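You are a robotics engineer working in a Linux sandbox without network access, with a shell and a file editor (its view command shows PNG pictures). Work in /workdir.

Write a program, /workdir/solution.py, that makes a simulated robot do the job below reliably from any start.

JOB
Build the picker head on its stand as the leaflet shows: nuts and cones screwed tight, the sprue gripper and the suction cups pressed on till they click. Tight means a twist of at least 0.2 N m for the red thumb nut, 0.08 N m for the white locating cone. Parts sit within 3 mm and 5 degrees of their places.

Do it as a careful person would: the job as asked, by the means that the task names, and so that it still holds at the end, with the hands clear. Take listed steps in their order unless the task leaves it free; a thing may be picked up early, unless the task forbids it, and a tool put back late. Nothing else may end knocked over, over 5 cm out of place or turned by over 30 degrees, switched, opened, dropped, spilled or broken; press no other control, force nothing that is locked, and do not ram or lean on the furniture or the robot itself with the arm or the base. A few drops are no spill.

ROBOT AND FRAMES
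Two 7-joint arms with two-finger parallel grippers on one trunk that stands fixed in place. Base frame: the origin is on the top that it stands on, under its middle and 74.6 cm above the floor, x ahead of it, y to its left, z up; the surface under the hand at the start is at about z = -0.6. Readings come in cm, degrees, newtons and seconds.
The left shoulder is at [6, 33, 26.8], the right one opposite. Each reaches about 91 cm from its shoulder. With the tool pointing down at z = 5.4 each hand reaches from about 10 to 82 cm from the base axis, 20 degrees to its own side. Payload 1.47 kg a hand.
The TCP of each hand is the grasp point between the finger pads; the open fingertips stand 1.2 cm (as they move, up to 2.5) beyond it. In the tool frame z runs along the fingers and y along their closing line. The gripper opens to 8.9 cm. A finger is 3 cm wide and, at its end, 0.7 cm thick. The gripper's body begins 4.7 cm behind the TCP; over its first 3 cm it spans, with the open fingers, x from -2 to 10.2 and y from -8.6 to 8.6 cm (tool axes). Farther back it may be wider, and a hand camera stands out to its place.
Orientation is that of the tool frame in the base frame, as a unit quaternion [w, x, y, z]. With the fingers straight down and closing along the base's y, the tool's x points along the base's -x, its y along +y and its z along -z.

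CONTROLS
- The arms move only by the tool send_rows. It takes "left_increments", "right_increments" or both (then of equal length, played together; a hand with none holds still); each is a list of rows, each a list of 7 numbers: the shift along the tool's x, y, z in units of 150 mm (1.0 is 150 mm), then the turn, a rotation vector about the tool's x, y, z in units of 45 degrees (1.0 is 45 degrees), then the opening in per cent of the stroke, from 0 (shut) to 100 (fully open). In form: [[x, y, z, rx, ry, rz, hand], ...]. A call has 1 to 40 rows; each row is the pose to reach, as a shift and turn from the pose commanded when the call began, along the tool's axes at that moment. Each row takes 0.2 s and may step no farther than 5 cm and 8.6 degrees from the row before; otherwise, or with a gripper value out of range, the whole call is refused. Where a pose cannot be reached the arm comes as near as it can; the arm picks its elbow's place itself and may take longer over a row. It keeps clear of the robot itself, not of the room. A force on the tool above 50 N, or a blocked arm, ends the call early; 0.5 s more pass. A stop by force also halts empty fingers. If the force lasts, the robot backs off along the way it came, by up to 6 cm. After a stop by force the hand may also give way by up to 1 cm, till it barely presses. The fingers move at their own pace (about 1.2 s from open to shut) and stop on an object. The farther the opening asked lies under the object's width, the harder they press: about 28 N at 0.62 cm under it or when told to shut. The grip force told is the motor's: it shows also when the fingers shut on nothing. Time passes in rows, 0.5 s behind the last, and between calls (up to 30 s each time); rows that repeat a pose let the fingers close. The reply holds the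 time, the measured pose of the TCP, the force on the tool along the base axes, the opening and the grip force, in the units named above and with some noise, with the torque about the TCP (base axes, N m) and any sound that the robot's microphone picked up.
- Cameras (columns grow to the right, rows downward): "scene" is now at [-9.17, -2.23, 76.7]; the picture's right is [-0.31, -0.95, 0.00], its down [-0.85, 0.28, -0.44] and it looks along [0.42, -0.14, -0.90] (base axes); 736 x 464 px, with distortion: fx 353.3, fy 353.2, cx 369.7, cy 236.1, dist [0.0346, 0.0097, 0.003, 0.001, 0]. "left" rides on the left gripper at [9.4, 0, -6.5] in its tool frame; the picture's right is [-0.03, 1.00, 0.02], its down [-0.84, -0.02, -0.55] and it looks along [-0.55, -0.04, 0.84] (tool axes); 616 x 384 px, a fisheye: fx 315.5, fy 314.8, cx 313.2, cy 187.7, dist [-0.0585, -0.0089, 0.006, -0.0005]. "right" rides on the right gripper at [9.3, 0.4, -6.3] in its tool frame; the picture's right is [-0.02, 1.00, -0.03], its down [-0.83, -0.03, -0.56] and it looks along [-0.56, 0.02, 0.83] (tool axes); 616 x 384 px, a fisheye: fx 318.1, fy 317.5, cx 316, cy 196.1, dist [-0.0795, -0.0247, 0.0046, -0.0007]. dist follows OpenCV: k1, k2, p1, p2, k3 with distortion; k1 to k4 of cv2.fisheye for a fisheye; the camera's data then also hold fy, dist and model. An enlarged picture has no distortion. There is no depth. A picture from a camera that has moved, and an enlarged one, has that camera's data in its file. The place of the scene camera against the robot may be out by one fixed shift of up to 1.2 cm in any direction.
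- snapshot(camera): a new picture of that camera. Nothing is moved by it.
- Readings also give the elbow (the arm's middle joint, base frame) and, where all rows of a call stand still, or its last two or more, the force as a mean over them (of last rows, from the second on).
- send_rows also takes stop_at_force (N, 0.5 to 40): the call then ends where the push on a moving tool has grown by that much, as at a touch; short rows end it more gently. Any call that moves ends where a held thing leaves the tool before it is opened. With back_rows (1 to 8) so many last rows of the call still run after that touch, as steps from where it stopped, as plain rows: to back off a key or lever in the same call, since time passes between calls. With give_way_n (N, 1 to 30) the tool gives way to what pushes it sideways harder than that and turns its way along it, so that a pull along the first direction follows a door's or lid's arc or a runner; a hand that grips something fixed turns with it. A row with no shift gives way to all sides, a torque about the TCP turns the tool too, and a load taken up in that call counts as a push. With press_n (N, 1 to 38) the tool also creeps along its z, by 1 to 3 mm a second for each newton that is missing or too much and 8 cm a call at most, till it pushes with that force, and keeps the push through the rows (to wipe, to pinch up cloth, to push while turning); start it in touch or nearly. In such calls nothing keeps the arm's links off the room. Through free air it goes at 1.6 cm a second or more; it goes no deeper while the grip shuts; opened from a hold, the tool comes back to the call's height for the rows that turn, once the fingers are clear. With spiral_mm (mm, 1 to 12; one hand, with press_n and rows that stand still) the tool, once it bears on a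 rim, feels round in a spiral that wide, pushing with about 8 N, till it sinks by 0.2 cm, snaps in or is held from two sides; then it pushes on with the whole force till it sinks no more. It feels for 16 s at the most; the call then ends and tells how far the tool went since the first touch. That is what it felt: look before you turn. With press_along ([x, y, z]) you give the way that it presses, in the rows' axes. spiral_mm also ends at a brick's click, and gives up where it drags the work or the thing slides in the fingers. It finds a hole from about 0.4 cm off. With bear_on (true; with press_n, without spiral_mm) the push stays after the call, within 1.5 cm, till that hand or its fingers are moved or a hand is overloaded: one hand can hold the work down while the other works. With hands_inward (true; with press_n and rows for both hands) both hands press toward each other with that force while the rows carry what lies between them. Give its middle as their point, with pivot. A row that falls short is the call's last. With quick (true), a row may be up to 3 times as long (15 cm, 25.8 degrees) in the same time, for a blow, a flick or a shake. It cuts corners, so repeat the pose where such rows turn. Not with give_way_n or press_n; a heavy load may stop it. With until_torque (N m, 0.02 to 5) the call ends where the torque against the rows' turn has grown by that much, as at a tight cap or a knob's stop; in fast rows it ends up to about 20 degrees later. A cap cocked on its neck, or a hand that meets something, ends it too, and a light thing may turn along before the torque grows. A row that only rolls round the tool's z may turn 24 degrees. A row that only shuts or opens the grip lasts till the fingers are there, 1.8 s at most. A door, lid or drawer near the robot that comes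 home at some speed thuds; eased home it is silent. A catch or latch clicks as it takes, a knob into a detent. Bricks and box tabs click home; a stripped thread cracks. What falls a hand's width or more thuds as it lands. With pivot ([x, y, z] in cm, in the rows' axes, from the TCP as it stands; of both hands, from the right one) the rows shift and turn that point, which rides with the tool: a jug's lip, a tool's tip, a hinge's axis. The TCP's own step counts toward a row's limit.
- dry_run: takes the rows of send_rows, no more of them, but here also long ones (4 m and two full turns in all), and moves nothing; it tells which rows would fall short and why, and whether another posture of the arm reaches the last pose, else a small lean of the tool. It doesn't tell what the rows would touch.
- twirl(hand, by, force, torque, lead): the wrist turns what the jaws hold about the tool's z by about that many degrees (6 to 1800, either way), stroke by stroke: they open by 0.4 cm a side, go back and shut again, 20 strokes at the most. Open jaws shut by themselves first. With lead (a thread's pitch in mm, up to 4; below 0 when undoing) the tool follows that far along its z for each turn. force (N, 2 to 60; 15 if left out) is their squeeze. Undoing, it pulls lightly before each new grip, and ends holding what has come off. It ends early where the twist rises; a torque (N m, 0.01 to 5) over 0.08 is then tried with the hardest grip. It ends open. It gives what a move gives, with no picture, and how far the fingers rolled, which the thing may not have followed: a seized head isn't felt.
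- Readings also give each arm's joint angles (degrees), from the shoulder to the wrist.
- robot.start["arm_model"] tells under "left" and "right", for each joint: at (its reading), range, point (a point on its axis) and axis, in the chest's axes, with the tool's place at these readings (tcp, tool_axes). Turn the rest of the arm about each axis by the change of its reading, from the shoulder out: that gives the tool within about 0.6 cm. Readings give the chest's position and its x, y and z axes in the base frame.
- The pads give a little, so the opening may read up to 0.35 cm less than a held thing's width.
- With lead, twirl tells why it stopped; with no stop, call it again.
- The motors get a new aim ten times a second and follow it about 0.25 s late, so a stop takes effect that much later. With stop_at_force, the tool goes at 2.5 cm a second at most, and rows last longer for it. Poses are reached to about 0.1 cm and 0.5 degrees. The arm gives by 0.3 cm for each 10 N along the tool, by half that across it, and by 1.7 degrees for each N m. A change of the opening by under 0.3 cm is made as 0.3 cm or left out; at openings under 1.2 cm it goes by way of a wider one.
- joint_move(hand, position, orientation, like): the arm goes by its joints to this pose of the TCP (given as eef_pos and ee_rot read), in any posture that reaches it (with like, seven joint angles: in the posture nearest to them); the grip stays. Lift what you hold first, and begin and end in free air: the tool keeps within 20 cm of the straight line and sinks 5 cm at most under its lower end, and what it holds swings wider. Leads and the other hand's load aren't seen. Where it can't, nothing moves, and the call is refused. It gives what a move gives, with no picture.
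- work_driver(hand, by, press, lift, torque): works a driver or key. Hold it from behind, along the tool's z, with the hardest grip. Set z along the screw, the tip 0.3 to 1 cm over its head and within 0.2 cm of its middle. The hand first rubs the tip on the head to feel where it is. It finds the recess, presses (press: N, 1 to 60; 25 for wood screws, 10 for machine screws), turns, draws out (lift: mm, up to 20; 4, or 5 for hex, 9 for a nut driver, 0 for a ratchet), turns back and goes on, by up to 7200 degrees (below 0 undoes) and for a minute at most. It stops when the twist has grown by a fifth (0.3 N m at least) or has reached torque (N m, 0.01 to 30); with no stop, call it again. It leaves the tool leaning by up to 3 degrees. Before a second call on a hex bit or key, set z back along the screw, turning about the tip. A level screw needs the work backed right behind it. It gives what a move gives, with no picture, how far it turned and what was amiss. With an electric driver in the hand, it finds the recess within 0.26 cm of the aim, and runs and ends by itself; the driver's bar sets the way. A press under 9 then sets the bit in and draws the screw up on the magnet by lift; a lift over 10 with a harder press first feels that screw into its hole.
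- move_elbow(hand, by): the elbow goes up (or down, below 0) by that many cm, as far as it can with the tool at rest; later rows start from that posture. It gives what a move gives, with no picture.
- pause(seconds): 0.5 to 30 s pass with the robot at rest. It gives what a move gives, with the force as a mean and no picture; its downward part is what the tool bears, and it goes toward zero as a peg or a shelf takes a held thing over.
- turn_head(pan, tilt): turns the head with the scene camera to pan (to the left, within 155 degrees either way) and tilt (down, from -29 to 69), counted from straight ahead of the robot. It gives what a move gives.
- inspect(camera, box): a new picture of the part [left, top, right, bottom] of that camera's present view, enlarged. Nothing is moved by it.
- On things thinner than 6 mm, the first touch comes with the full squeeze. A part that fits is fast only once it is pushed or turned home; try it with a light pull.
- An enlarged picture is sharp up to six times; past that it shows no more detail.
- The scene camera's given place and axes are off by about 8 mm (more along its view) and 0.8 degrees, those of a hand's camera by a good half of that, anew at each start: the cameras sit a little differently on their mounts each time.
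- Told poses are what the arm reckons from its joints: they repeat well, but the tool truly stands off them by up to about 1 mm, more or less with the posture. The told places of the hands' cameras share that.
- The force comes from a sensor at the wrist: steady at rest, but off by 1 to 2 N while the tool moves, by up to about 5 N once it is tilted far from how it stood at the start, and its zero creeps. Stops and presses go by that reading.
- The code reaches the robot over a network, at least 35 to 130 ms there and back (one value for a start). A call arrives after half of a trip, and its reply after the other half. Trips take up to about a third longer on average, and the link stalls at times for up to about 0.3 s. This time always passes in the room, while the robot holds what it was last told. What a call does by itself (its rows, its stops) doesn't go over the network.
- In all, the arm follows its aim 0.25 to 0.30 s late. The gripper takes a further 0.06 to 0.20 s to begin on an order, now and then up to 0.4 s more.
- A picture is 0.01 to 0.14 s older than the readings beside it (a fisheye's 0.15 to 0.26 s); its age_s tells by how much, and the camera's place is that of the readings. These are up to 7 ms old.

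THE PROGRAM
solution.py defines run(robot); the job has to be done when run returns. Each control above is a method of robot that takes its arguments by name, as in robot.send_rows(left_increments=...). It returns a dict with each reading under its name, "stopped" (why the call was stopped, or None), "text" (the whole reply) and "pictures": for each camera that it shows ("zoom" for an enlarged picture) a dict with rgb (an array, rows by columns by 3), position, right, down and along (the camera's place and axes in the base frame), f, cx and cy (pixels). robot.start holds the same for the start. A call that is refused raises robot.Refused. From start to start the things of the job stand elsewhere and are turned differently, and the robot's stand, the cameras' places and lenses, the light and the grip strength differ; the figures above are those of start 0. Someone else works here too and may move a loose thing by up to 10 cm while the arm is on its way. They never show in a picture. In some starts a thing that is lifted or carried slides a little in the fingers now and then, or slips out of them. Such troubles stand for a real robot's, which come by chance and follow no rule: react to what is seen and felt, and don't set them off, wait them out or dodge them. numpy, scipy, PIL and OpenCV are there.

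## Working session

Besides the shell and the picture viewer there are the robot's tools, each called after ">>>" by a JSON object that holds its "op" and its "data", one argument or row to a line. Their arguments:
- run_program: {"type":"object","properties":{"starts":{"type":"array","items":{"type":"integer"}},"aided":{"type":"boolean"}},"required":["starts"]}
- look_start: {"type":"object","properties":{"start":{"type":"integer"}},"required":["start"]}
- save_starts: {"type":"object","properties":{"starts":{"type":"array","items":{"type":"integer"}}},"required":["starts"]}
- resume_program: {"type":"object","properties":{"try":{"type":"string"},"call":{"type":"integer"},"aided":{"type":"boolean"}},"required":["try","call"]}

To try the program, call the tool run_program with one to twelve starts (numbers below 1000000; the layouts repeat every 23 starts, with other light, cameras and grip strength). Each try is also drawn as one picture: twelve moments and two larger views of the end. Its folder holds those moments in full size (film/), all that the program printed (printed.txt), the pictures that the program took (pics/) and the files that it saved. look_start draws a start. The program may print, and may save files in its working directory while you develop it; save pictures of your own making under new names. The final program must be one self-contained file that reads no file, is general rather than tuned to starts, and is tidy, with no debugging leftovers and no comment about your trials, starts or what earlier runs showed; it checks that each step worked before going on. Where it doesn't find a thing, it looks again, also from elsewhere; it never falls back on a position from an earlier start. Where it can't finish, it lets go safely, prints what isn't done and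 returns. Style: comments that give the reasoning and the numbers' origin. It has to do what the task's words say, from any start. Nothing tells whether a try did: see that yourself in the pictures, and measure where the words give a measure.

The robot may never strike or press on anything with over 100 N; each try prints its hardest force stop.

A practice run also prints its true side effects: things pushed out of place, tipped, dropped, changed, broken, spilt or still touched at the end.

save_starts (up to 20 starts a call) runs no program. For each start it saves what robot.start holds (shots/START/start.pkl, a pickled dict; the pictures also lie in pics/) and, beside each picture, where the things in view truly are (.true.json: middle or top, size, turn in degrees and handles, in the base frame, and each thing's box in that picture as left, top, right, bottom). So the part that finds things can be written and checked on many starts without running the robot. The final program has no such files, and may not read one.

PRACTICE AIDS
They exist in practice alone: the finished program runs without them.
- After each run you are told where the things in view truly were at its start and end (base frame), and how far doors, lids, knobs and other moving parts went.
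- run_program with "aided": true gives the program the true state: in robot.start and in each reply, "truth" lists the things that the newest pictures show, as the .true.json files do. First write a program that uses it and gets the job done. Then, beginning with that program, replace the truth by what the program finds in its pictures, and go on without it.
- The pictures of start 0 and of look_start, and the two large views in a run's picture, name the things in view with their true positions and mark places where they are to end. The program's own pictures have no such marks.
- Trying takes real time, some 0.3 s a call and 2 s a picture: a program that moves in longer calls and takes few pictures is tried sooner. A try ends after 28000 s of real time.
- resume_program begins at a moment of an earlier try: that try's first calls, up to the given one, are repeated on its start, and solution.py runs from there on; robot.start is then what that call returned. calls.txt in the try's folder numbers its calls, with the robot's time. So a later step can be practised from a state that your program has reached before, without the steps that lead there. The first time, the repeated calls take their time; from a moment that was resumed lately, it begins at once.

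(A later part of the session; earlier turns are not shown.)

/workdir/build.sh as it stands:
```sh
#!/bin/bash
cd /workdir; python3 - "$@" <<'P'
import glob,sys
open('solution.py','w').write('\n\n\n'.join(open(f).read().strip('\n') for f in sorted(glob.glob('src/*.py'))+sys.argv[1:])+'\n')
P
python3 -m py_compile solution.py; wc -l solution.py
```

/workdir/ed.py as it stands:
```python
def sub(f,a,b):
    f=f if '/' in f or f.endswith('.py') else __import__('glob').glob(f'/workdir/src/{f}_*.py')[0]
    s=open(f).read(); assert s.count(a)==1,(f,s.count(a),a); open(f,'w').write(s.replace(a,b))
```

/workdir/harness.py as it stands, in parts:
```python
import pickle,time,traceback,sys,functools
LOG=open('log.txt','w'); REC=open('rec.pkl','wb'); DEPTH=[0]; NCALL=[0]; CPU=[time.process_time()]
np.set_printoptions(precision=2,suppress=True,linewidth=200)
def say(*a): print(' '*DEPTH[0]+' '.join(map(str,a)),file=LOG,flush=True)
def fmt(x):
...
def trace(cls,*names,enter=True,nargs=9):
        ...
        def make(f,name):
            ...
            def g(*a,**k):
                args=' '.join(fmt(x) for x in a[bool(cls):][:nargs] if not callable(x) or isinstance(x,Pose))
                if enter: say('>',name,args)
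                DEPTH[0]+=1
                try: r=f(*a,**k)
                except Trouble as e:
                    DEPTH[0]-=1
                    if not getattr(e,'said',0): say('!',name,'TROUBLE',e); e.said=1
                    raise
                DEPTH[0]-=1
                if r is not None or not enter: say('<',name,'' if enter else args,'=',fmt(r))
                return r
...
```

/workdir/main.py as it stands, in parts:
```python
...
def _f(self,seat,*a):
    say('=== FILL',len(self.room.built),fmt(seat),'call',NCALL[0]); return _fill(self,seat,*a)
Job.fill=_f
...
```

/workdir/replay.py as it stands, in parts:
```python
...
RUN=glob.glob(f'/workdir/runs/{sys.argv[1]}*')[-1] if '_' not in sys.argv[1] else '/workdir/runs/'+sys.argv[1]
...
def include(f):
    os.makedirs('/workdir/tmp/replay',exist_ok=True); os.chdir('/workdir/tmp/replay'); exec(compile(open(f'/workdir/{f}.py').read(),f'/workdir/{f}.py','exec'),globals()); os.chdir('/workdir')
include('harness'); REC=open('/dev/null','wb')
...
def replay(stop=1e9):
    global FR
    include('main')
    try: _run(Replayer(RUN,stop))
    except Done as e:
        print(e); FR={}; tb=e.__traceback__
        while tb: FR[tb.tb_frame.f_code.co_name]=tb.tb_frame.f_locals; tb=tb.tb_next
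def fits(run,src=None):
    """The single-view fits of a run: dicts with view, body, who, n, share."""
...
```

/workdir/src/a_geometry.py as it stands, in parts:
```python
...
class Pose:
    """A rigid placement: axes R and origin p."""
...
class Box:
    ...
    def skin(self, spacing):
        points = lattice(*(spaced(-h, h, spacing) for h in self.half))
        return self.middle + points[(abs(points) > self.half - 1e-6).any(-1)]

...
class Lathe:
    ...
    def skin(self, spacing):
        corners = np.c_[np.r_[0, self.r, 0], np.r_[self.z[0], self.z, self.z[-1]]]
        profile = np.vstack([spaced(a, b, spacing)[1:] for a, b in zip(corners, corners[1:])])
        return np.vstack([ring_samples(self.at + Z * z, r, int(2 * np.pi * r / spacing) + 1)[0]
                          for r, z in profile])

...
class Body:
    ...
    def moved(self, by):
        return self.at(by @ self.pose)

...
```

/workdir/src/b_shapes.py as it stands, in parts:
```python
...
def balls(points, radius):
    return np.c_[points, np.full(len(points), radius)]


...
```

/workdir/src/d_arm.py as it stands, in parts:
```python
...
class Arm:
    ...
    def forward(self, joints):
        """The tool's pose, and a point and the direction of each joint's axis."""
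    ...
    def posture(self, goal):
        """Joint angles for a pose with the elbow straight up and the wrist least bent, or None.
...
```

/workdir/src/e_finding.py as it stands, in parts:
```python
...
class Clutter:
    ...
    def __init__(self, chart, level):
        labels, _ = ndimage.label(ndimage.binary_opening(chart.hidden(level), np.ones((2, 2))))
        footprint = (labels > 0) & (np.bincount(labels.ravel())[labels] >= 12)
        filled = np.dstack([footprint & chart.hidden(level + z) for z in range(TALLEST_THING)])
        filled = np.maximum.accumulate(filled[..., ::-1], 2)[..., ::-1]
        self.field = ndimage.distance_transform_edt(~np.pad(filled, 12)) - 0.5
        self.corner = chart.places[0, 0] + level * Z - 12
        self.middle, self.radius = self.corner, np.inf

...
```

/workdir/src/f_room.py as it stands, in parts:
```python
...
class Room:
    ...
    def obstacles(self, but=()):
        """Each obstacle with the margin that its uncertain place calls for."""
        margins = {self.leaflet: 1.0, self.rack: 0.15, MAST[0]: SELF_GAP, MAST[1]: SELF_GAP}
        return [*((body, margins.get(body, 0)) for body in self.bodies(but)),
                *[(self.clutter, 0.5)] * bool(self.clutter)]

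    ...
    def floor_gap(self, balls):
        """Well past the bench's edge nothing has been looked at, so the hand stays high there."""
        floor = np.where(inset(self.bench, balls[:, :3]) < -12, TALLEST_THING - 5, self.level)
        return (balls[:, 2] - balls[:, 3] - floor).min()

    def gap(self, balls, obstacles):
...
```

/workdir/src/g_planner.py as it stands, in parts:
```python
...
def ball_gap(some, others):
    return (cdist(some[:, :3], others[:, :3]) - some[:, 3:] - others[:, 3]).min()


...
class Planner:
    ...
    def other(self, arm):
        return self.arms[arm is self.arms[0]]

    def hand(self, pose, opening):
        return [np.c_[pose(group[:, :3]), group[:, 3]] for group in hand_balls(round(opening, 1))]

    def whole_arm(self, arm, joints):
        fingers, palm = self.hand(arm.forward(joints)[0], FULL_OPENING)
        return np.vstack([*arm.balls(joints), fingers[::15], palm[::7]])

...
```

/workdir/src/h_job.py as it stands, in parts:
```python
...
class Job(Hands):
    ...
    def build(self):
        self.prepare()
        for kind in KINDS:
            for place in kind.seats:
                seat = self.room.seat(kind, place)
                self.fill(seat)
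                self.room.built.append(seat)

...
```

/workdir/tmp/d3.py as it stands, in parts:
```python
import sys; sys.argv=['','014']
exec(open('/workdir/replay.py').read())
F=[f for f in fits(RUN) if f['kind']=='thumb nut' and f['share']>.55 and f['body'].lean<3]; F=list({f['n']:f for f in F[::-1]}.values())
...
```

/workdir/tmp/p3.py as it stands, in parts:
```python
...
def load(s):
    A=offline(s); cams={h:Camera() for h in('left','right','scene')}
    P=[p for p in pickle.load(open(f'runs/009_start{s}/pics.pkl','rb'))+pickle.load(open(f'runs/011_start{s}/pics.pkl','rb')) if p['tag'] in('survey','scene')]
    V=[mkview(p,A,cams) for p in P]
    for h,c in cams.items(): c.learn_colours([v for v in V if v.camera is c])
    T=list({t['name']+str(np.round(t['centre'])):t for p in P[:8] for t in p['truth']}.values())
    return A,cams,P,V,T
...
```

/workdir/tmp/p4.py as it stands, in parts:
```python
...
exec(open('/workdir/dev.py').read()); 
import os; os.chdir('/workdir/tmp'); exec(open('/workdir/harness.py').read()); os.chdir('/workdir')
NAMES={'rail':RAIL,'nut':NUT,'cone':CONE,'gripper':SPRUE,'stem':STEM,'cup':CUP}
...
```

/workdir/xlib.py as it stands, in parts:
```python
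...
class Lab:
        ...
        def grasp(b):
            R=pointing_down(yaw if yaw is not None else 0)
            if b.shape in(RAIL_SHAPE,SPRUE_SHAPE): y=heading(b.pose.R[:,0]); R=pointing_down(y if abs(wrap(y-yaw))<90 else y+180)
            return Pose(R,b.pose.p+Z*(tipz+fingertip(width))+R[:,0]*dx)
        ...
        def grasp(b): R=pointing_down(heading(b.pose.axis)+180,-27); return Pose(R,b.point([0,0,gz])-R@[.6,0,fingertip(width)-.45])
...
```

>>> {"op": "run_program", "data": {
  "starts": [0,2,4,6],
  "aided": true
}}

```text
start 0: the program ran to its end; ended at 1988 s after 975 calls; force stops 0; side effects: ph gripper is still touched; picture: runs/015_start0/film.png
truly, at the start (base frame, cm): aluminium rail middle [12.2, -12.2, 0.4], turned -62.0 degrees; aluminium rail middle [39.9, 1.8, 0.4], turned 99.0 degrees; brass cup stem middle [44.2, -32.7, 1.7], turned 104.0 degrees; brass cup stem middle [25.2, -52.1, 1.7], turned -31.0 degrees; brass cup stem middle [26.0, -38.4, 1.7], turned 128.0 degrees; brass cup stem middle [38.0, -29.2, 1.7], turned 24.0 degrees; red thumb nut middle [25.7, -26.3, 0.2], turned 30.0 degrees; white locating cone middle [37.6, -18.0, 0.4], turned 56.0 degrees; red thumb nut middle [16.0, -46.4, 0.2], turned 168.0 degrees; white locating cone middle [31.0, -2.9, 0.4], turned 62.0 degrees; blue suction cup middle [22.6, 14.0, 0.6], turned 105.0 degrees; blue suction cup middle [31.7, -28.3, 0.6], turned 29.0 degrees; blue suction cup middle [21.8, -8.9, 0.6], turned -5.0 degrees; blue suction cup middle [29.4, -42.8, 0.6], turned -91.0 degrees; sprue gripper middle [37.3, -56.9, 0.4], turned -48.0 degrees; leaflet middle [58.9, -7.8, 13.4], turned -96.0 degrees
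truly, at the end (base frame, cm): aluminium rail middle [32.6, -19.0, 4.8], turned -92.0 degrees; aluminium rail middle [23.0, -18.7, 4.8], turned 88.0 degrees; brass cup stem middle [44.2, -32.7, 1.7], turned 104.0 degrees; brass cup stem middle [25.2, -52.1, 1.7], turned -31.0 degrees; brass cup stem middle [26.0, -38.4, 1.7], turned 128.0 degrees; brass cup stem middle [38.0, -29.2, 1.7], turned 24.0 degrees; red thumb nut middle [32.6, -19.0, 6.6], turned -180.0 degrees; white locating cone middle [27.6, -23.3, 7.1], turned -123.0 degrees; red thumb nut middle [23.0, -18.7, 6.6], turned 170.0 degrees; white locating cone middle [28.0, -14.4, 7.1], turned 118.0 degrees; blue suction cup middle [22.6, 14.0, 0.6], turned 105.0 degrees; blue suction cup middle [26.0, 5.2, 0.6], turned -61.0 degrees; blue suction cup middle [21.8, -8.9, 0.6], turned -5.0 degrees; blue suction cup middle [29.4, -42.8, 0.6], turned -91.0 degrees; sprue gripper middle [37.7, 6.7, 9.9], turned 88.0 degrees; leaflet middle [58.9, -7.8, 13.4], turned -96.0 degrees
Trying again: the sprue gripper's seat is out of reach.
Trying again: the sprue gripper's seat is out of reach.
Trying again: the sprue gripper's seat is out of reach.
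Trying again: the sprue gripper's seat is out of reach.
Trying again: the sprue gripper's seat is out of reach.
Trying again: the sprue gripper's seat is out of reach.
Trying again: the sprue gripper's seat is out of reach.
too many troubles

start 2: the program ran to its end; ended at 888 s after 368 calls; force stops 0; side effects: ph nut1 is still touched; picture: runs/015_start2/film.png
truly, at the start (base frame, cm): aluminium rail middle [47.4, 27.4, 0.4], turned -140.0 degrees; aluminium rail middle [42.3, 47.9, 0.4], turned 133.0 degrees; brass cup stem middle [20.2, 10.1, 1.9], turned -63.0 degrees; brass cup stem middle [23.1, -29.6, 1.9], turned 74.0 degrees; brass cup stem middle [11.7, 11.9, 1.9], turned 176.0 degrees; brass cup stem middle [-7.7, 7.5, 1.9], turned -104.0 degrees; red thumb nut middle [21.9, 28.1, 0.2], turned -113.0 degrees; white locating cone middle [32.8, 8.5, 0.4], turned 45.0 degrees; red thumb nut middle [30.9, 24.5, 0.2], turned -30.0 degrees; white locating cone middle [20.5, 38.3, 0.4], turned 63.0 degrees; blue suction cup middle [13.4, 0.8, 0.7], turned -146.0 degrees; blue suction cup middle [34.1, 21.1, 0.7], turned -60.0 degrees; blue suction cup middle [18.1, 24.4, 0.7], turned 174.0 degrees; blue suction cup middle [21.3, 5.0, 0.7], turned 5.0 degrees; sprue gripper middle [32.4, -22.3, 0.4], turned 170.0 degrees; leaflet middle [53.6, 0.2, 13.1], turned -131.0 degrees
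truly, at the end (base frame, cm): aluminium rail middle [22.3, 18.0, 5.1], turned 46.0 degrees; aluminium rail middle [29.6, 11.0, 5.1], turned 46.0 degrees; brass cup stem middle [25.8, -3.4, 0.2], turned -73.0 degrees; brass cup stem middle [23.1, -29.6, 1.9], turned 74.0 degrees; brass cup stem middle [11.7, 11.9, 1.9], turned 176.0 degrees; brass cup stem middle [-7.7, 7.5, 1.9], turned -104.0 degrees; red thumb nut middle [29.6, 11.0, 7.0], turned 3.0 degrees; white locating cone middle [32.8, 8.5, 0.4], turned 45.0 degrees; red thumb nut middle [9.5, 13.2, 8.3], turned 68.0 degrees; white locating cone middle [20.5, 38.3, 0.4], turned 63.0 degrees; blue suction cup middle [13.4, 0.8, 0.7], turned -146.0 degrees; blue suction cup middle [34.1, 21.1, 0.7], turned -60.0 degrees; blue suction cup middle [18.1, 24.4, 0.7], turned 174.0 degrees; blue suction cup middle [21.3, 5.0, 0.7], turned 5.0 degrees; sprue gripper middle [32.4, -22.3, 0.4], turned 170.0 degrees; stem rack middle [15.7, -6.7, 0.9], turned -141.0 degrees
Trying again: there is no clear way for the right arm.
Trying again: the cup stem left the fingers.
Trying again: there is no clear way for the right arm.
Trying again: the cup stem left the fingers.
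Trying again: the thumb nut does not go onto its seat.
Trying again: there is no clear way for the right arm.
Trying again: no thumb nut can be taken.
too many troubles

start 4: the program ran to its end; ended at 1279 s after 566 calls; force stops 0; side effects: none; picture: runs/015_start4/film.png
truly, at the start (base frame, cm): aluminium rail middle [27.5, -4.0, 0.9], turned 35.0 degrees; aluminium rail middle [21.2, 12.6, 0.9], turned 51.0 degrees; brass cup stem middle [28.0, -21.9, 2.2], turned 94.0 degrees; brass cup stem middle [37.4, -44.6, 2.2], turned -149.0 degrees; brass cup stem middle [15.4, -22.1, 2.2], turned -125.0 degrees; brass cup stem middle [5.0, -42.9, 2.2], turned -94.0 degrees; red thumb nut middle [22.5, -26.0, 0.7], turned 165.0 degrees; white locating cone middle [47.6, 6.7, 0.9], turned 34.0 degrees; red thumb nut middle [29.4, -13.6, 0.7], turned -88.0 degrees; white locating cone middle [5.7, 15.0, 0.9], turned -47.0 degrees; blue suction cup middle [5.8, -21.1, 1.1], turned 84.0 degrees; blue suction cup middle [29.5, 13.7, 1.1], turned -180.0 degrees; blue suction cup middle [23.5, -43.4, 1.1], turned -178.0 degrees; blue suction cup middle [28.0, -59.9, 1.1], turned 137.0 degrees; sprue gripper middle [10.8, -42.3, 0.9], turned -168.0 degrees; leaflet middle [52.3, -27.0, 14.1], turned -90.0 degrees
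truly, at the end (base frame, cm): aluminium rail middle [24.4, -16.6, 5.0], turned 85.0 degrees; aluminium rail middle [15.5, -15.8, 5.1], turned 85.0 degrees; brass cup stem middle [28.0, -21.9, 2.2], turned 94.0 degrees; brass cup stem middle [37.4, -44.6, 2.2], turned -149.0 degrees; brass cup stem middle [15.5, -22.1, 2.2], turned -125.0 degrees; brass cup stem middle [5.0, -42.9, 2.2], turned -94.0 degrees; red thumb nut middle [15.5, -15.8, 6.8], turned -6.0 degrees; white locating cone middle [17.6, 64.3, 0.9], turned 18.0 degrees; red thumb nut middle [24.4, -16.6, 6.6], turned 132.0 degrees; white locating cone middle [19.6, -20.3, 7.1], turned 36.0 degrees; blue suction cup middle [5.8, -21.1, 1.1], turned 84.0 degrees; blue suction cup middle [29.5, 13.7, 1.1], turned -180.0 degrees; blue suction cup middle [23.5, -43.4, 1.1], turned -178.0 degrees; blue suction cup middle [28.0, -59.9, 1.1], turned 137.0 degrees; sprue gripper middle [10.8, -42.3, 0.9], turned -168.0 degrees; stem rack middle [31.7, -36.8, 1.8], turned -103.0 degrees
Trying again: the cup stem needs another grip.
Trying again: there is no clear way for the left arm.
Trying again: the locating cone left the fingers.
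Trying again: no locating cone can be taken.
Trying again: no locating cone can be taken.
Trying again: no locating cone can be taken.
Trying again: no locating cone can be taken.
too many troubles

start 6: the program ran to its end; ended at 1636 s after 735 calls; force stops 0; side effects: none; picture: runs/015_start6/film.png
truly, at the start (base frame, cm): aluminium rail middle [17.2, 21.5, 0.5], turned -26.0 degrees; aluminium rail middle [36.0, 18.9, 0.5], turned -97.0 degrees; brass cup stem middle [30.0, -21.9, 1.8], turned -8.0 degrees; brass cup stem middle [11.4, -0.5, 1.8], turned 18.0 degrees; brass cup stem middle [40.5, -12.9, 1.8], turned 128.0 degrees; brass cup stem middle [24.5, -33.1, 1.8], turned 5.0 degrees; red thumb nut middle [8.0, -22.3, 0.3], turned 96.0 degrees; white locating cone middle [28.8, -16.5, 0.5], turned -72.0 degrees; red thumb nut middle [31.5, -12.7, 0.3], turned -3.0 degrees; white locating cone middle [13.5, -7.1, 0.5], turned -22.0 degrees; blue suction cup middle [47.3, -44.0, 0.8], turned 100.0 degrees; blue suction cup middle [39.1, -1.8, 0.8], turned 138.0 degrees; blue suction cup middle [2.0, 20.7, 0.8], turned -9.0 degrees; blue suction cup middle [21.3, -15.6, 0.8], turned 23.0 degrees; sprue gripper middle [17.0, -24.1, 0.5], turned -70.0 degrees; leaflet middle [53.7, -1.4, 13.8], turned -81.0 degrees
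truly, at the end (base frame, cm): aluminium rail middle [27.8, -6.7, 4.8], turned 96.0 degrees; aluminium rail middle [18.6, -7.6, 4.8], turned -84.0 degrees; brass cup stem middle [30.0, -21.9, 1.8], turned -8.0 degrees; brass cup stem middle [11.4, -0.5, 1.8], turned 18.0 degrees; brass cup stem middle [40.5, -12.9, 1.8], turned 128.0 degrees; brass cup stem middle [24.5, -33.1, 1.8], turned 5.0 degrees; red thumb nut middle [18.6, -7.7, 6.5], turned -149.0 degrees; white locating cone middle [22.8, -3.0, 7.0], turned -120.0 degrees; red thumb nut middle [27.8, -6.7, 6.5], turned -46.0 degrees; white locating cone middle [23.6, -11.4, 7.0], turned 102.0 degrees; blue suction cup middle [47.3, -44.0, 0.8], turned 100.0 degrees; blue suction cup middle [39.1, -1.8, 0.8], turned 138.0 degrees; blue suction cup middle [2.0, 20.7, 0.8], turned -9.0 degrees; blue suction cup middle [5.1, -13.5, 0.8], turned 53.0 degrees; sprue gripper middle [20.7, -19.0, 0.8], turned 112.0 degrees; stem rack middle [35.8, -27.3, 0.9], turned -110.0 degrees
Trying again: there is no place for the sprue gripper.
Trying again: no sprue gripper can be taken.
Trying again: no sprue gripper can be taken.
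Trying again: no sprue gripper can be taken.
Trying again: no sprue gripper can be taken.
Trying again: no sprue gripper can be taken.
Trying again: no sprue gripper can be taken.
too many troubles
```

```bash
cd /workdir
python3 lg.py 015
```

```text
## 015_start0
460 . REFUSED joint_move right [36.72914624996176 8.640346121705434 9.546288976947134] the robot refused: it found no way there; nothing moved
574 ! insert TROUBLE the sprue grippers seat is out of reach
638 ! insert TROUBLE the sprue grippers seat is out of reach
704 ! insert TROUBLE the sprue grippers seat is out of reach
772 ! insert TROUBLE the sprue grippers seat is out of reach
838 ! insert TROUBLE the sprue grippers seat is out of reach
902 ! insert TROUBLE the sprue grippers seat is out of reach
974 ! insert TROUBLE the sprue grippers seat is out of reach
fills [112, 239, 269, 314, 395, 438, 522] spirals 3 end 974
## 015_start2
101 ! approach TROUBLE there is no clear way for the right arm
102 ! approach TROUBLE there is no clear way for the right arm
102 ! approach TROUBLE there is no clear way for the right arm
102 ! approach TROUBLE there is no clear way for the right arm
103 . 103 215.6 cpu28 rows R 1 [19.86 9.76 16.71] F [0.0 0.4 -0.1] w 4.16 0.1 [heard: thud]
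104 ! approach TROUBLE the cup stem left the fingers
149 ! approach TROUBLE there is no clear way for the right arm
150 ! approach TROUBLE there is no clear way for the right arm
150 ! approach TROUBLE there is no clear way for the right arm
150 ! approach TROUBLE there is no clear way for the right arm
182 . 182 401.7 rows R 1 [40.62 -12.96 39.99] F [-0.1 0.3 0.3] w 3.76 0.1 [heard: thud]
186 ! approach TROUBLE the cup stem left the fingers
256 . REFUSED joint_move left [12.745492480701927 58.11241064722938 39.99999898459145] the robot refused: it found no way there; nothing moved
315 ! insert TROUBLE the thumb nut does not go onto its seat
316 ! approach TROUBLE there is no clear way for the right arm
316 ! approach TROUBLE there is no clear way for the right arm
316 ! approach TROUBLE there is no clear way for the right arm
321 . 321 796.7 rows R 1 [22.23 18.07 18.10] F [0.8 0.5 0.4] w 6.04 0.0 [heard: thud]
364 ! approach TROUBLE there is no clear way for the right arm
365 ! approach TROUBLE there is no clear way for the right arm
366 ! approach TROUBLE there is no clear way for the right arm
367 ! approach TROUBLE there is no clear way for the right arm
367 ! make_ready TROUBLE no thumb nut can be taken
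fills [88, 181, 239, 289] spirals 3 end 367
## 015_start4
91 . REFUSED joint_move right [25.99599477685551 1.6233283607949964 40.00000010781176] the robot refused: it found no way there; nothing moved
113 ! pick TROUBLE the cup stem needs another grip
282 ! approach TROUBLE there is no clear way for the left arm
283 ! put_down TROUBLE there is no place for the locating cone
284 ! put_down TROUBLE there is no place for the locating cone
284 ! put_down TROUBLE there is no place for the locating cone
315 . 315 804.0 rows L 1 [16.34 71.65 39.95] F [-0.2 0.7 0.0] w 3.24 0.0 [heard: thud]
320 ! approach TROUBLE the locating cone left the fingers
404 ! make_ready TROUBLE no locating cone can be taken
471 ! make_ready TROUBLE no locating cone can be taken
502 ! make_ready TROUBLE no locating cone can be taken
565 ! make_ready TROUBLE no locating cone can be taken
fills [107, 143, 174, 219, 266, 404] spirals 4 end 565
## 015_start6
578 ! put_down TROUBLE there is no place for the sprue gripper
579 ! put_down TROUBLE there is no place for the sprue gripper
580 ! put_down TROUBLE there is no place for the sprue gripper
580 ! put_down TROUBLE there is no place for the sprue gripper
580 ! make_ready TROUBLE no sprue gripper can be taken
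580 ! put_down TROUBLE there is no place for the sprue gripper
580 ! put_down TROUBLE there is no place for the sprue gripper
580 ! put_down TROUBLE there is no place for the sprue gripper
582 . 582 1390.3 rows L 1 [16.74 -23.24 19.47] F [-0.1 0.0 0.5] w 8.84 0.1 [heard: thud]
609 ! make_ready TROUBLE no sprue gripper can be taken
640 ! make_ready TROUBLE no sprue gripper can be taken
671 ! make_ready TROUBLE no sprue gripper can be taken
703 ! make_ready TROUBLE no sprue gripper can be taken
735 ! make_ready TROUBLE no sprue gripper can be taken
fills [103, 213, 277, 321, 409, 477, 555] spirals 1 end 735
```

```bash
cd /workdir && cat >> harness.py <<'E'
def _named(): return {k:v for k,v in globals().items() if isinstance(v,(Kind,Shape)) and k.isupper() or isinstance(v,type) and v.__module__==Pose.__module__}
def dump_state(job,path):
    N={id(v):k for k,v in _named().items()}; N[id(job.link.robot)]='ROBOT'
    class P(pickle.Pickler):
        def persistent_id(s,o): return N.get(id(o))
    import gzip
    with gzip.open(path,'wb',1) as f: P(f).dump(job)
def load_state(path,robot=None):
    class U(pickle.Unpickler):
        def persistent_load(s,k): return robot if k=='ROBOT' else globals()[k]
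    import gzip
    return U(gzip.open(path)).load()
E
python3 - <<'E'
from ed import sub
sub('/workdir/harness.py',"if not getattr(e,'said',0): say('!',name,'TROUBLE',e); e.said=1","""if not getattr(e,'said',0):
                        say('!',name,'TROUBLE',e); e.said=1
                        if 'JOB' in globals() and not os.path.exists(f'{OUT}/t{NCALL[0]}.gz'): JOB.args=a[1:]; dump_state(JOB,f'{OUT}/t{NCALL[0]}.gz')""")
sub('/workdir/harness.py',"import pickle,time,traceback,sys,functools\n","import pickle,time,traceback,sys,functools,os\nOUT=os.getcwd()\n")
sub('/workdir/main.py',"'call',NCALL[0]); return","'call',NCALL[0]); dump_state(self,f'{OUT}/f{len(self.room.built)}.gz'); return")
sub('/workdir/replay.py',"os.makedirs('/workdir/tmp/replay',exist_ok=True); os.chdir('/workdir/tmp/replay')","os.makedirs(RUN+'/replay',exist_ok=True); os.chdir(RUN+'/replay')")
sub('e','self.field = ndimage.distance_transform_edt(~np.pad(filled, 12)) - 0.5','self.field = ndimage.distance_transform_edt(~np.pad(filled, 12)).astype(np.float32) - 0.5')
E
cat > rp.py <<'E'
import sys
exec(open('/workdir/replay.py').read()); replay(int(sys.argv[2]))
E
export OMP_NUM_THREADS=1; time ( (python3 rp.py 015_start0 576; python3 rp.py 015_start2 318) > tmp/o1.txt 2>&1 & (python3 rp.py 015_start4 286; python3 rp.py 015_start6 580) > tmp/o2.txt 2>&1; wait); tail -n 3 tmp/o1.txt tmp/o2.txt; ls runs/015*/replay
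```

```text
==> tmp/o1.txt <==
Trying again: the cup stem left the fingers.
Trying again: the thumb nut does not go onto its seat.
stop

==> tmp/o2.txt <==
Trying again: there is no place for the sprue gripper.
Trying again: no sprue gripper can be taken.
stop
runs/015_start0/replay:
f0.gz
f1.gz
f2.gz
f3.gz
f4.gz
f5.gz
f6.gz
fits.pkl
log.txt
rec.pkl
t574.gz

runs/015_start2/replay:
f0.gz
f1.gz
f2.gz
f3.gz
fits.pkl
log.txt
rec.pkl
t101.gz
t102.gz
t104.gz
t149.gz
t150.gz
t186.gz
t315.gz
t316.gz

runs/015_start4/replay:
f0.gz
f1.gz
f2.gz
f3.gz
f4.gz
fits.pkl
log.txt
rec.pkl
t113.gz
t282.gz
t283.gz
t284.gz

runs/015_start6/replay:
f0.gz
f1.gz
f2.gz
f3.gz
f4.gz
f5.gz
f6.gz
fits.pkl
log.txt
rec.pkl
t578.gz
t579.gz
t580.gz
real	4m57.548s
user	8m9.141s
sys	0m2.734s
```

```bash
cd /workdir && cat > dbg.py <<'E'
import sys
def use(run):
    sys.argv[1:]=[run]; exec(open('/workdir/replay.py').read(),globals())
def st(run,name):
    import os
    p=f'/workdir/runs/{run}/{name}.gz'; return load_state(p if os.path.exists(p) else f'/workdir/runs/{run}/replay/{name}.gz')
def why(j,arm,q,opening=None,load=None):
    pl=j.planner; o=pl.other(arm); T=arm.forward(q)[0]; f,p=pl.hand(T,opening or arm.opening); g=arm.balls(q); G=dict(fing=f,palm=p,up=g[1],fore=g[2],wrist=g[3]); out=[]
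    if load: G['load']=balls(load.moved(T).skin(.6),0)
    for n,b in G.items():
        for ob,m in j.room.obstacles():
            v=j.room.gap(b,[(ob,m)])
            if v<1.5 and v<j.room.gap(b,[]): out.append(f"{n}-{'clutter' if isinstance(ob,Clutter) else fmt(ob)}:{v:.1f}")
        for w,v in dict(wall=j.room.gap(b,[]),floor=j.room.floor_gap(b),other=ball_gap(b,pl.whole_arm(o,o.joints))).items():
            if v<1.5: out.append(f'{n}-{w}:{v:.1f}')
        if n in('fing','palm','load'):
            for w,x in zip(('col','up','fore'),g):
                if ball_gap(b,x)<1.5: out.append(f'{n}-{w}:{ball_gap(b,x):.1f}')
    return out
E
cat > tmp/d4.py <<'E'
exec(open('/workdir/dbg.py').read()); use('014')
for run,n in (('015_start2','t101'),('015_start2','t316'),('015_start4','t282')):
    j=st(run,n); r=j.args[0]; a=r.arm; o=j.planner.other(a); q=a.posture(r.hover)
    print(run,n,fmt(a.pose),fmt(a.joints),'->',fmt(r),fmt(q),'other',fmt(o.pose),fmt(j.room.bench),j.room.bench.shape.half)
    print(why(j,a,a.joints,load=a.load),why(j,a,q,load=a.load))
    for s in np.linspace(0,1,7)[1:-1]: print('   ',fmt(a.forward(a.joints+s*(q-a.joints))[0]),why(j,a,a.joints+s*(q-a.joints),load=a.load))
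E
python3 tmp/d4.py; python3 lg.py 015_start2 88 101 | grep -v "^ *\. \|~"| cut -c1-150;  python3 lg.py 015_start4 266 283 | grep -v "^ *\. \|~" | cut -c1-150; python3 lg.py 015_start6 555 578 | grep -v "^ *\. \|~" | cut -c1-150
```

```text
015_start2 t101 [19.87 9.72 11.69]y45p-0 [60 5 12 130 -2 44 -152] -> R[-18.98 -9.20 4.69]y0p-0o3.2c0.3 [136 -14 0 151 -0 42 -44] other [12.72 58.08 39.96]y-105p-0 body@[30.50 9.00 0.00]y-45.0k1.000 [40.66 70.36  0.5 ]
[] []
    [11.57 9.86 11.86]y38p-0 []
    [3.69 8.42 11.98]y30p-1 ['palm-body@[0.00 0.00 9.00]y0.0k1.000:0.0', 'wrist-body@[0.00 0.00 9.00]y0.0k1.000:-0.3']
    [-3.51 5.59 12.03]y23p-1 ['fing-body@[0.00 0.00 0.00]y0.0k1.000:0.2', 'palm-body@[0.00 0.00 9.00]y0.0k1.000:-2.2', 'wrist-body@[0.00 0.00 9.00]y0.0k1.000:-3.1', 'load-body@[0.00 0.00 0.00]y0.0k1.000:0.7']
    [-9.80 1.56 12.01]y15p-1 ['fing-body@[0.00 0.00 0.00]y0.0k1.000:-1.5', 'palm-body@[0.00 0.00 9.00]y0.0k1.000:-1.1', 'wrist-body@[0.00 0.00 9.00]y0.0k1.000:-3.1', 'load-body@[0.00 0.00 0.00]y0.0k1.000:-1.6']
    [-15.00 -3.45 11.90]y8p-1 ['fing-body@[0.00 0.00 0.00]y0.0k1.000:-0.1', 'load-body@[0.00 0.00 0.00]y0.0k1.000:0.3']
015_start2 t316 [21.15 17.50 18.02]y139p-0 [70 13 3 108 -1 58 115] -> R[-12.90 -11.94 2.38]y90p0o4.1c0.8 [132 -23 0 164 1 39 -139] other [12.73 58.12 40.01]y-105p0 body@[30.50 9.00 0.00]y-45.0k1.000 [40.66 70.36  0.5 ]
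['palm-other:1.1'] []
    [11.88 15.70 17.33]y-169p0 ['palm-other:-1.7', 'wrist-other:-3.6']
    [3.76 12.10 16.30]y-117p0 ['palm-other:0.4', 'wrist-other:-1.4']
    [-2.93 7.10 14.99]y-65p-0 ['palm-body@[0.00 0.00 9.00]y0.0k1.000:-1.2', 'wrist-body@[0.00 0.00 9.00]y0.0k1.000:-4.7']
    [-7.98 1.15 13.40]y-14p-0 ['fing-body@[0.00 0.00 0.00]y0.0k1.000:-0.1', 'palm-body@[0.00 0.00 9.00]y0.0k1.000:-2.0', 'wrist-body@[0.00 0.00 9.00]y0.0k1.000:-4.1', 'load-body@[0.00 0.00 0.00]y0.0k1.000:-0.4']
    [-11.30 -5.34 11.53]y38p0 ['fing-body@[0.00 0.00 0.00]y0.0k1.000:-0.3', 'palm-body@[0.00 0.00 9.00]y0.0k1.000:1.1', 'wrist-body@[0.00 0.00 9.00]y0.0k1.000:1.1', 'load-body@[0.00 0.00 0.00]y0.0k1.000:0.8']
015_start4 t282 [47.43 6.63 10.13]y-146p-27 [23 24 0 108 25 66 44] -> L[44.96 6.38 2.84]y-180p63o3.2c0.1 [63 34 0 143 65 -62 -3] other [12.70 -58.12 39.94]y105p-0 body@[26.60 -16.57 0.00]y-5.0k1.000 [41.06 71.08  0.5 ]
[] []
    [48.87 1.33 6.22]y-149p-18 ['palm-body@[52.05 -26.82 -0.04]y90.3k0.991:1.1']
    [49.67 -1.45 3.41]y-153p-6 ['fing-body@[52.05 -26.82 -0.04]y90.3k0.991:0.1', 'fing-floor:0.4', 'palm-body@[52.05 -26.82 -0.04]y90.3k0.991:-1.6', 'load-body@[52.05 -26.82 -0.04]y90.3k0.991:0.3', 'load-floor:-0.3']
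    [49.82 -1.70 1.96]y-160p9 ['fing-body@[52.05 -26.82 -0.04]y90.3k0.991:-0.0', 'fing-floor:-1.2', 'palm-body@[52.05 -26.82 -0.04]y90.3k0.991:-2.1', 'load-body@[52.05 -26.82 -0.04]y90.3k0.991:0.2', 'load-floor:-2.0']
    [49.24 0.15 2.32]y-168p25 ['fing-floor:-1.0', 'palm-body@[52.05 -26.82 -0.04]y90.3k0.991:-0.8', 'load-floor:-1.6']
    [47.73 3.23 4.92]y-176p44 ['load-floor:1.3']
< feel_plate  = 4.03
< adjust_cameras  = body@[25.96 14.49 4.03]y45.7k1.057
< calibrate  = 6views
< find_leaflet  = body@[53.38 0.06 -0.62]y48.9k0.991
> update_map 12views
MAP (rail@[47.28 27.36 0.44]/0 rail@[42.09 47.90 0.43]/0 gripper@[32.45 -22.35 0.44]/90 cone@[32.79 8.50 0.44]/90 cone@[20.39 38.28 0.43]/90 stem@[-7.
< find_leaflet  = body@[53.38 0.06 -0.62]y48.9k0.991
=== FILL 0 rail@[29.59 10.95 5.09]/0 call 88
> clear_the_stand 
> move_aside cone@[32.79 8.50 0.44]/90
 < moving cone@[32.79 8.50 0.44]/90 = None
< move_aside  = False
> move_aside stem@[20.10 10.01 1.86]/0
 < moving stem@[20.10 10.01 1.86]/0 = (R[19.75 9.66 4.71]y45p0o3.2c3.2 G(45,0,-0.5) 0)
 > pick stem@[20.10 10.01 1.86]/0 R[19.75 9.66 4.71]y45p0o3.2c3.2 G(45,0,-0.5)
 > approach R[19.75 9.66 4.71]y45p0o3.2c3.2
 > locate R stem@[20.10 10.01 1.86]/0
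 < locate  = stem@[20.18 10.14 1.86]/0
 > put_down R 0
 > approach R[-18.98 -9.20 4.69]y0p-0o3.2c0.3
  < route R = None
  < route R = None
 ! approach TROUBLE there is no clear way for the right arm
> recover there is no clear way for the right arm
< inspect_seat  = (nut@[15.45 -15.80 6.76]/0 0.15)
=== FILL 4 cone@[19.59 -20.27 7.08]/0 call 266
< direct cone@[19.59 -20.27 7.08]/0 = None
> make_ready locating cone
> move_aside cone@[47.47 6.77 0.89]/90
 < moving cone@[47.47 6.77 0.89]/90 = (L[47.31 6.67 3.14]y-146p-27o3.2c0.9 G(214,-27,0) 0)
 > pick cone@[47.47 6.77 0.89]/90 L[47.31 6.67 3.14]y-146p-27o3.2c0.9 G(214,-27,0)
 > approach L[47.31 6.67 3.14]y-146p-27o3.2c0.9
 > locate L cone@[47.47 6.77 0.89]/90
 < locate  = cone@[47.57 6.68 0.89]/90
 > put_down L 0
 > approach L[44.96 6.38 2.84]y-180p63o3.2c0.1
  < route L = None
  < route L = None
 ! approach TROUBLE there is no clear way for the left arm
> recover there is no clear way for the left arm
> put_down L None
! put_down TROUBLE there is no place for the locating cone
< inspect_seat  = (cone@[22.78 -3.03 7.19]/0 0.20)
=== FILL 6 gripper@[23.19 -7.17 6.31]/0 call 555
< direct gripper@[23.19 -7.17 6.31]/0 = None
> make_ready sprue gripper
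> move_aside gripper@[16.96 -23.97 0.52]/90
 < moving gripper@[16.96 -23.97 0.52]/90 = (L[16.71 -23.28 2.60]y110p15o3.9c1.2 G(110,15,0) None)
 > pick gripper@[16.96 -23.97 0.52]/90 L[16.71 -23.28 2.60]y110p15o3.9c1.2 G(110,15,0)
 > approach L[16.71 -23.28 2.60]y110p15o3.9c1.2
 > locate L gripper@[16.96 -23.97 0.52]/90
 < locate  = gripper@[17.01 -24.00 0.52]/90
 > put_down L None
 ! put_down TROUBLE there is no place for the sprue gripper
> recover there is no place for the sprue gripper
```

```bash
cd /workdir && python3 lg.py 015_start2 305 315; grep -h "adjust_cameras\|feel_plate  =\|< inspect_seat\|~ inspect_seat" runs/015_start[246]/log.txt | sed 's/ *//; s/inspect_seat//' | cut -c1-120 | awk '/^~/{s=$NF;next}{print $0,s}'; grep -h twirl runs/015*/log.txt | sed 's/.*twirl \(.\).*torque.: \([0-9.]*\).*\] *\(STOP.*\)\?\[.fingers/\1 \2 \3/' | sed 's/the twist at the wrist//' | tr '\n' ';'
```

```text
. 305 747.9 rows R 3 [22.31 18.09 13.63] F [0.8 0.5 0.1] w 2.6 25.8
> measure_load R
 ~ measure_load nut@[22.32 18.06 11.47]/1 moved [0.00 -0.01 -0.00] [0.11 0.08 -0.00] share 0.30
 ~ measure_load nut@[22.60 17.80 12.34]/23 moved [-0.03 0.03 -0.05] [0.10 0.06 0.01] share 0.35
~ seat_as_seen body@[26.01 14.52 4.04]y45.7k1.057 moved [0.04 0.03 0.01] [-0.00 -0.00 -0.01] share 0.80
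. 309 751.1 rows R 5 {s4} [22.32 18.15 11.63] F [0.9 0.7 0.1] w 2.6 25.7
. 310 751.9 rows R 1 {s4} [22.32 18.12 11.55] F [0.8 0.6 0.3] w 2.6 25.6
. 311 753.2 rows R 13 {s4} [22.32 18.14 11.50] F [0.7 -0.1 0.8] w 2.6 26.1 STOP: touch
. 312 766.7 rows R 2 {press_n: 6 spiral_mm: 2} [21.98 17.77 11.36] F [0.4 -0.1 1.1] w 2.6 25.8 STOP: it sank and bears again or is held from two sides [the right tool went since the first touch: [-0.34 -0.36 -0.12]]
. 313 779.1 rows R 2 {press_n: 6 spiral_mm: 4} [21.14 17.50 10.66] F [0.5 0.6 1.1] w 2.6 26.5 STOP: it sank and bears again or is held from two sides [the right tool went since the first touch: [-0.85 -0.3 -0.72]]
. 314 780.5 rows R 4 [21.14 17.48 12.92] F [0.8 0.7 0.2] w 2.6 26.1
. 315 781.8 rows R 3 [21.14 17.49 18.05] F [0.7 0.6 0.1] w 2.6 26.0
! insert TROUBLE the thumb nut does not go onto its seat
> recover the thumb nut does not go onto its seat
> put_down R 0
 > approach R[-12.90 -11.94 2.38]y90p0o4.1c0.8
 < route R = None
< adjust_cameras  = body@[25.96 14.50 3.94]y45.7k1.057 
< feel_plate  = 4.03 
< adjust_cameras  = body@[25.96 14.49 4.03]y45.7k1.057 
<   = (rail@[29.55 10.92 5.08]/0 0.01) 0.93
<   = (rail@[22.35 18.05 5.15]/0 0.05) 0.92
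<   = (nut@[29.56 11.00 7.82]/0 0.85) 0.60
<   = (nut@[29.53 11.01 7.09]/0 0.12) 0.52
<   = (None None) 0.21
< adjust_cameras  = body@[19.92 -16.22 3.92]y85.2k0.923 0.21
< feel_plate  = 4.03 0.21
< adjust_cameras  = body@[19.92 -16.22 4.03]y85.2k0.924 0.21
<   = (rail@[24.34 -16.61 4.94]/0 0.00) 0.96
<   = (rail@[15.46 -15.76 4.95]/0 -0.00) 0.92
<   = (nut@[24.28 -16.57 7.34]/0 0.73) 0.62
<   = (nut@[24.23 -16.59 6.75]/0 0.13) 0.68
<   = (nut@[15.47 -15.80 7.29]/0 0.67) 0.71
<   = (nut@[15.45 -15.80 6.76]/0 0.15) 0.85
<   = (cone@[19.57 -20.21 7.50]/0 0.43) 0.84
<   = (cone@[19.58 -20.22 7.22]/0 0.15) 0.81
< adjust_cameras  = body@[23.19 -7.17 3.79]y95.8k0.966 0.81
< feel_plate  = 3.80 0.81
< adjust_cameras  = body@[23.19 -7.17 3.80]y95.8k0.966 0.81
<   = (rail@[27.77 -6.69 4.79]/0 0.08) 0.94
<   = (rail@[18.57 -7.61 4.84]/0 0.07) 0.97
<   = (nut@[27.78 -6.72 7.34]/0 0.83) 0.63
<   = (nut@[27.72 -6.71 6.67]/0 0.15) 0.68
<   = (nut@[18.61 -7.68 7.36]/0 0.83) 0.62
<   = (nut@[18.63 -7.64 6.66]/0 0.12) 0.76
<   = (cone@[23.62 -11.34 7.45]/0 0.46) 0.70
<   = (cone@[23.62 -11.40 7.10]/0 0.10) 0.71
<   = (cone@[22.76 -2.96 7.34]/0 0.36) 0.83
<   = (cone@[22.78 -3.03 7.19]/0 0.20) 0.89
L 0.3  rolled: 970.0', 'strokes: 6'];L 0.3  rolled: 900.0', 'strokes: 6'];L 0.3 STOP:  rose to the torque asked for  rolled: 84.0', 'strokes: 3'];L 0.3  rolled: 1160.0', 'strokes: 7'];L 0.3 STOP:  rose to the torque asked for  rolled: 800.0', 'strokes: 7'];L 0.14 STOP:  rose to the torque asked for  rolled: 1159.0', 'strokes: 8'];L 0.14  rolled: 1070.0', 'strokes: 7'];L 0.14 STOP:  rose to the torque asked for  rolled: 85.0', 'strokes: 3'];R 0.3  rolled: 1160.0', 'strokes: 7'];R 0.3  rolled: 900.0', 'strokes: 6'];R 0.3 STOP:  rose to the torque asked for  rolled: 20.0', 'strokes: 2'];L 0.3  rolled: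 950.0', 'strokes: 6'];L 0.3  rolled: 930.0', 'strokes: 6'];L 0.3 STOP:  rose to the torque asked for  rolled: 232.0', 'strokes: 4'];L 0.3  rolled: 1170.0', 'strokes: 7'];L 0.3 STOP:  rose to the torque asked for  rolled: 543.0', 'strokes: 6'];L 0.14 STOP:  rose to the torque asked for  rolled: 1033.0', 'strokes: 8'];R 0.3  rolled: 1210.0', 'strokes: 7'];R 0.3  rolled: 920.0', 'strokes: 6'];R 0.3 STOP:  rose to the torque asked for  rolled: 232.0', 'strokes: 4'];R 0.3  rolled: 1040.0', 'strokes: 7'];R 0.3  rolled: 900.0', 'strokes: 6'];R 0.3 STOP:  rose to the torque asked for  rolled: 463.0', 'strokes: 6'];R 0.14 STOP:  rose to the torque asked for  rolled: 1045.0', 'strokes: 8'];R 0.14  rolled: 920.0', 'strokes: 6'];R 0.14 STOP:  rose to the torque asked for  rolled: 87.0', 'strokes: 3'];
```

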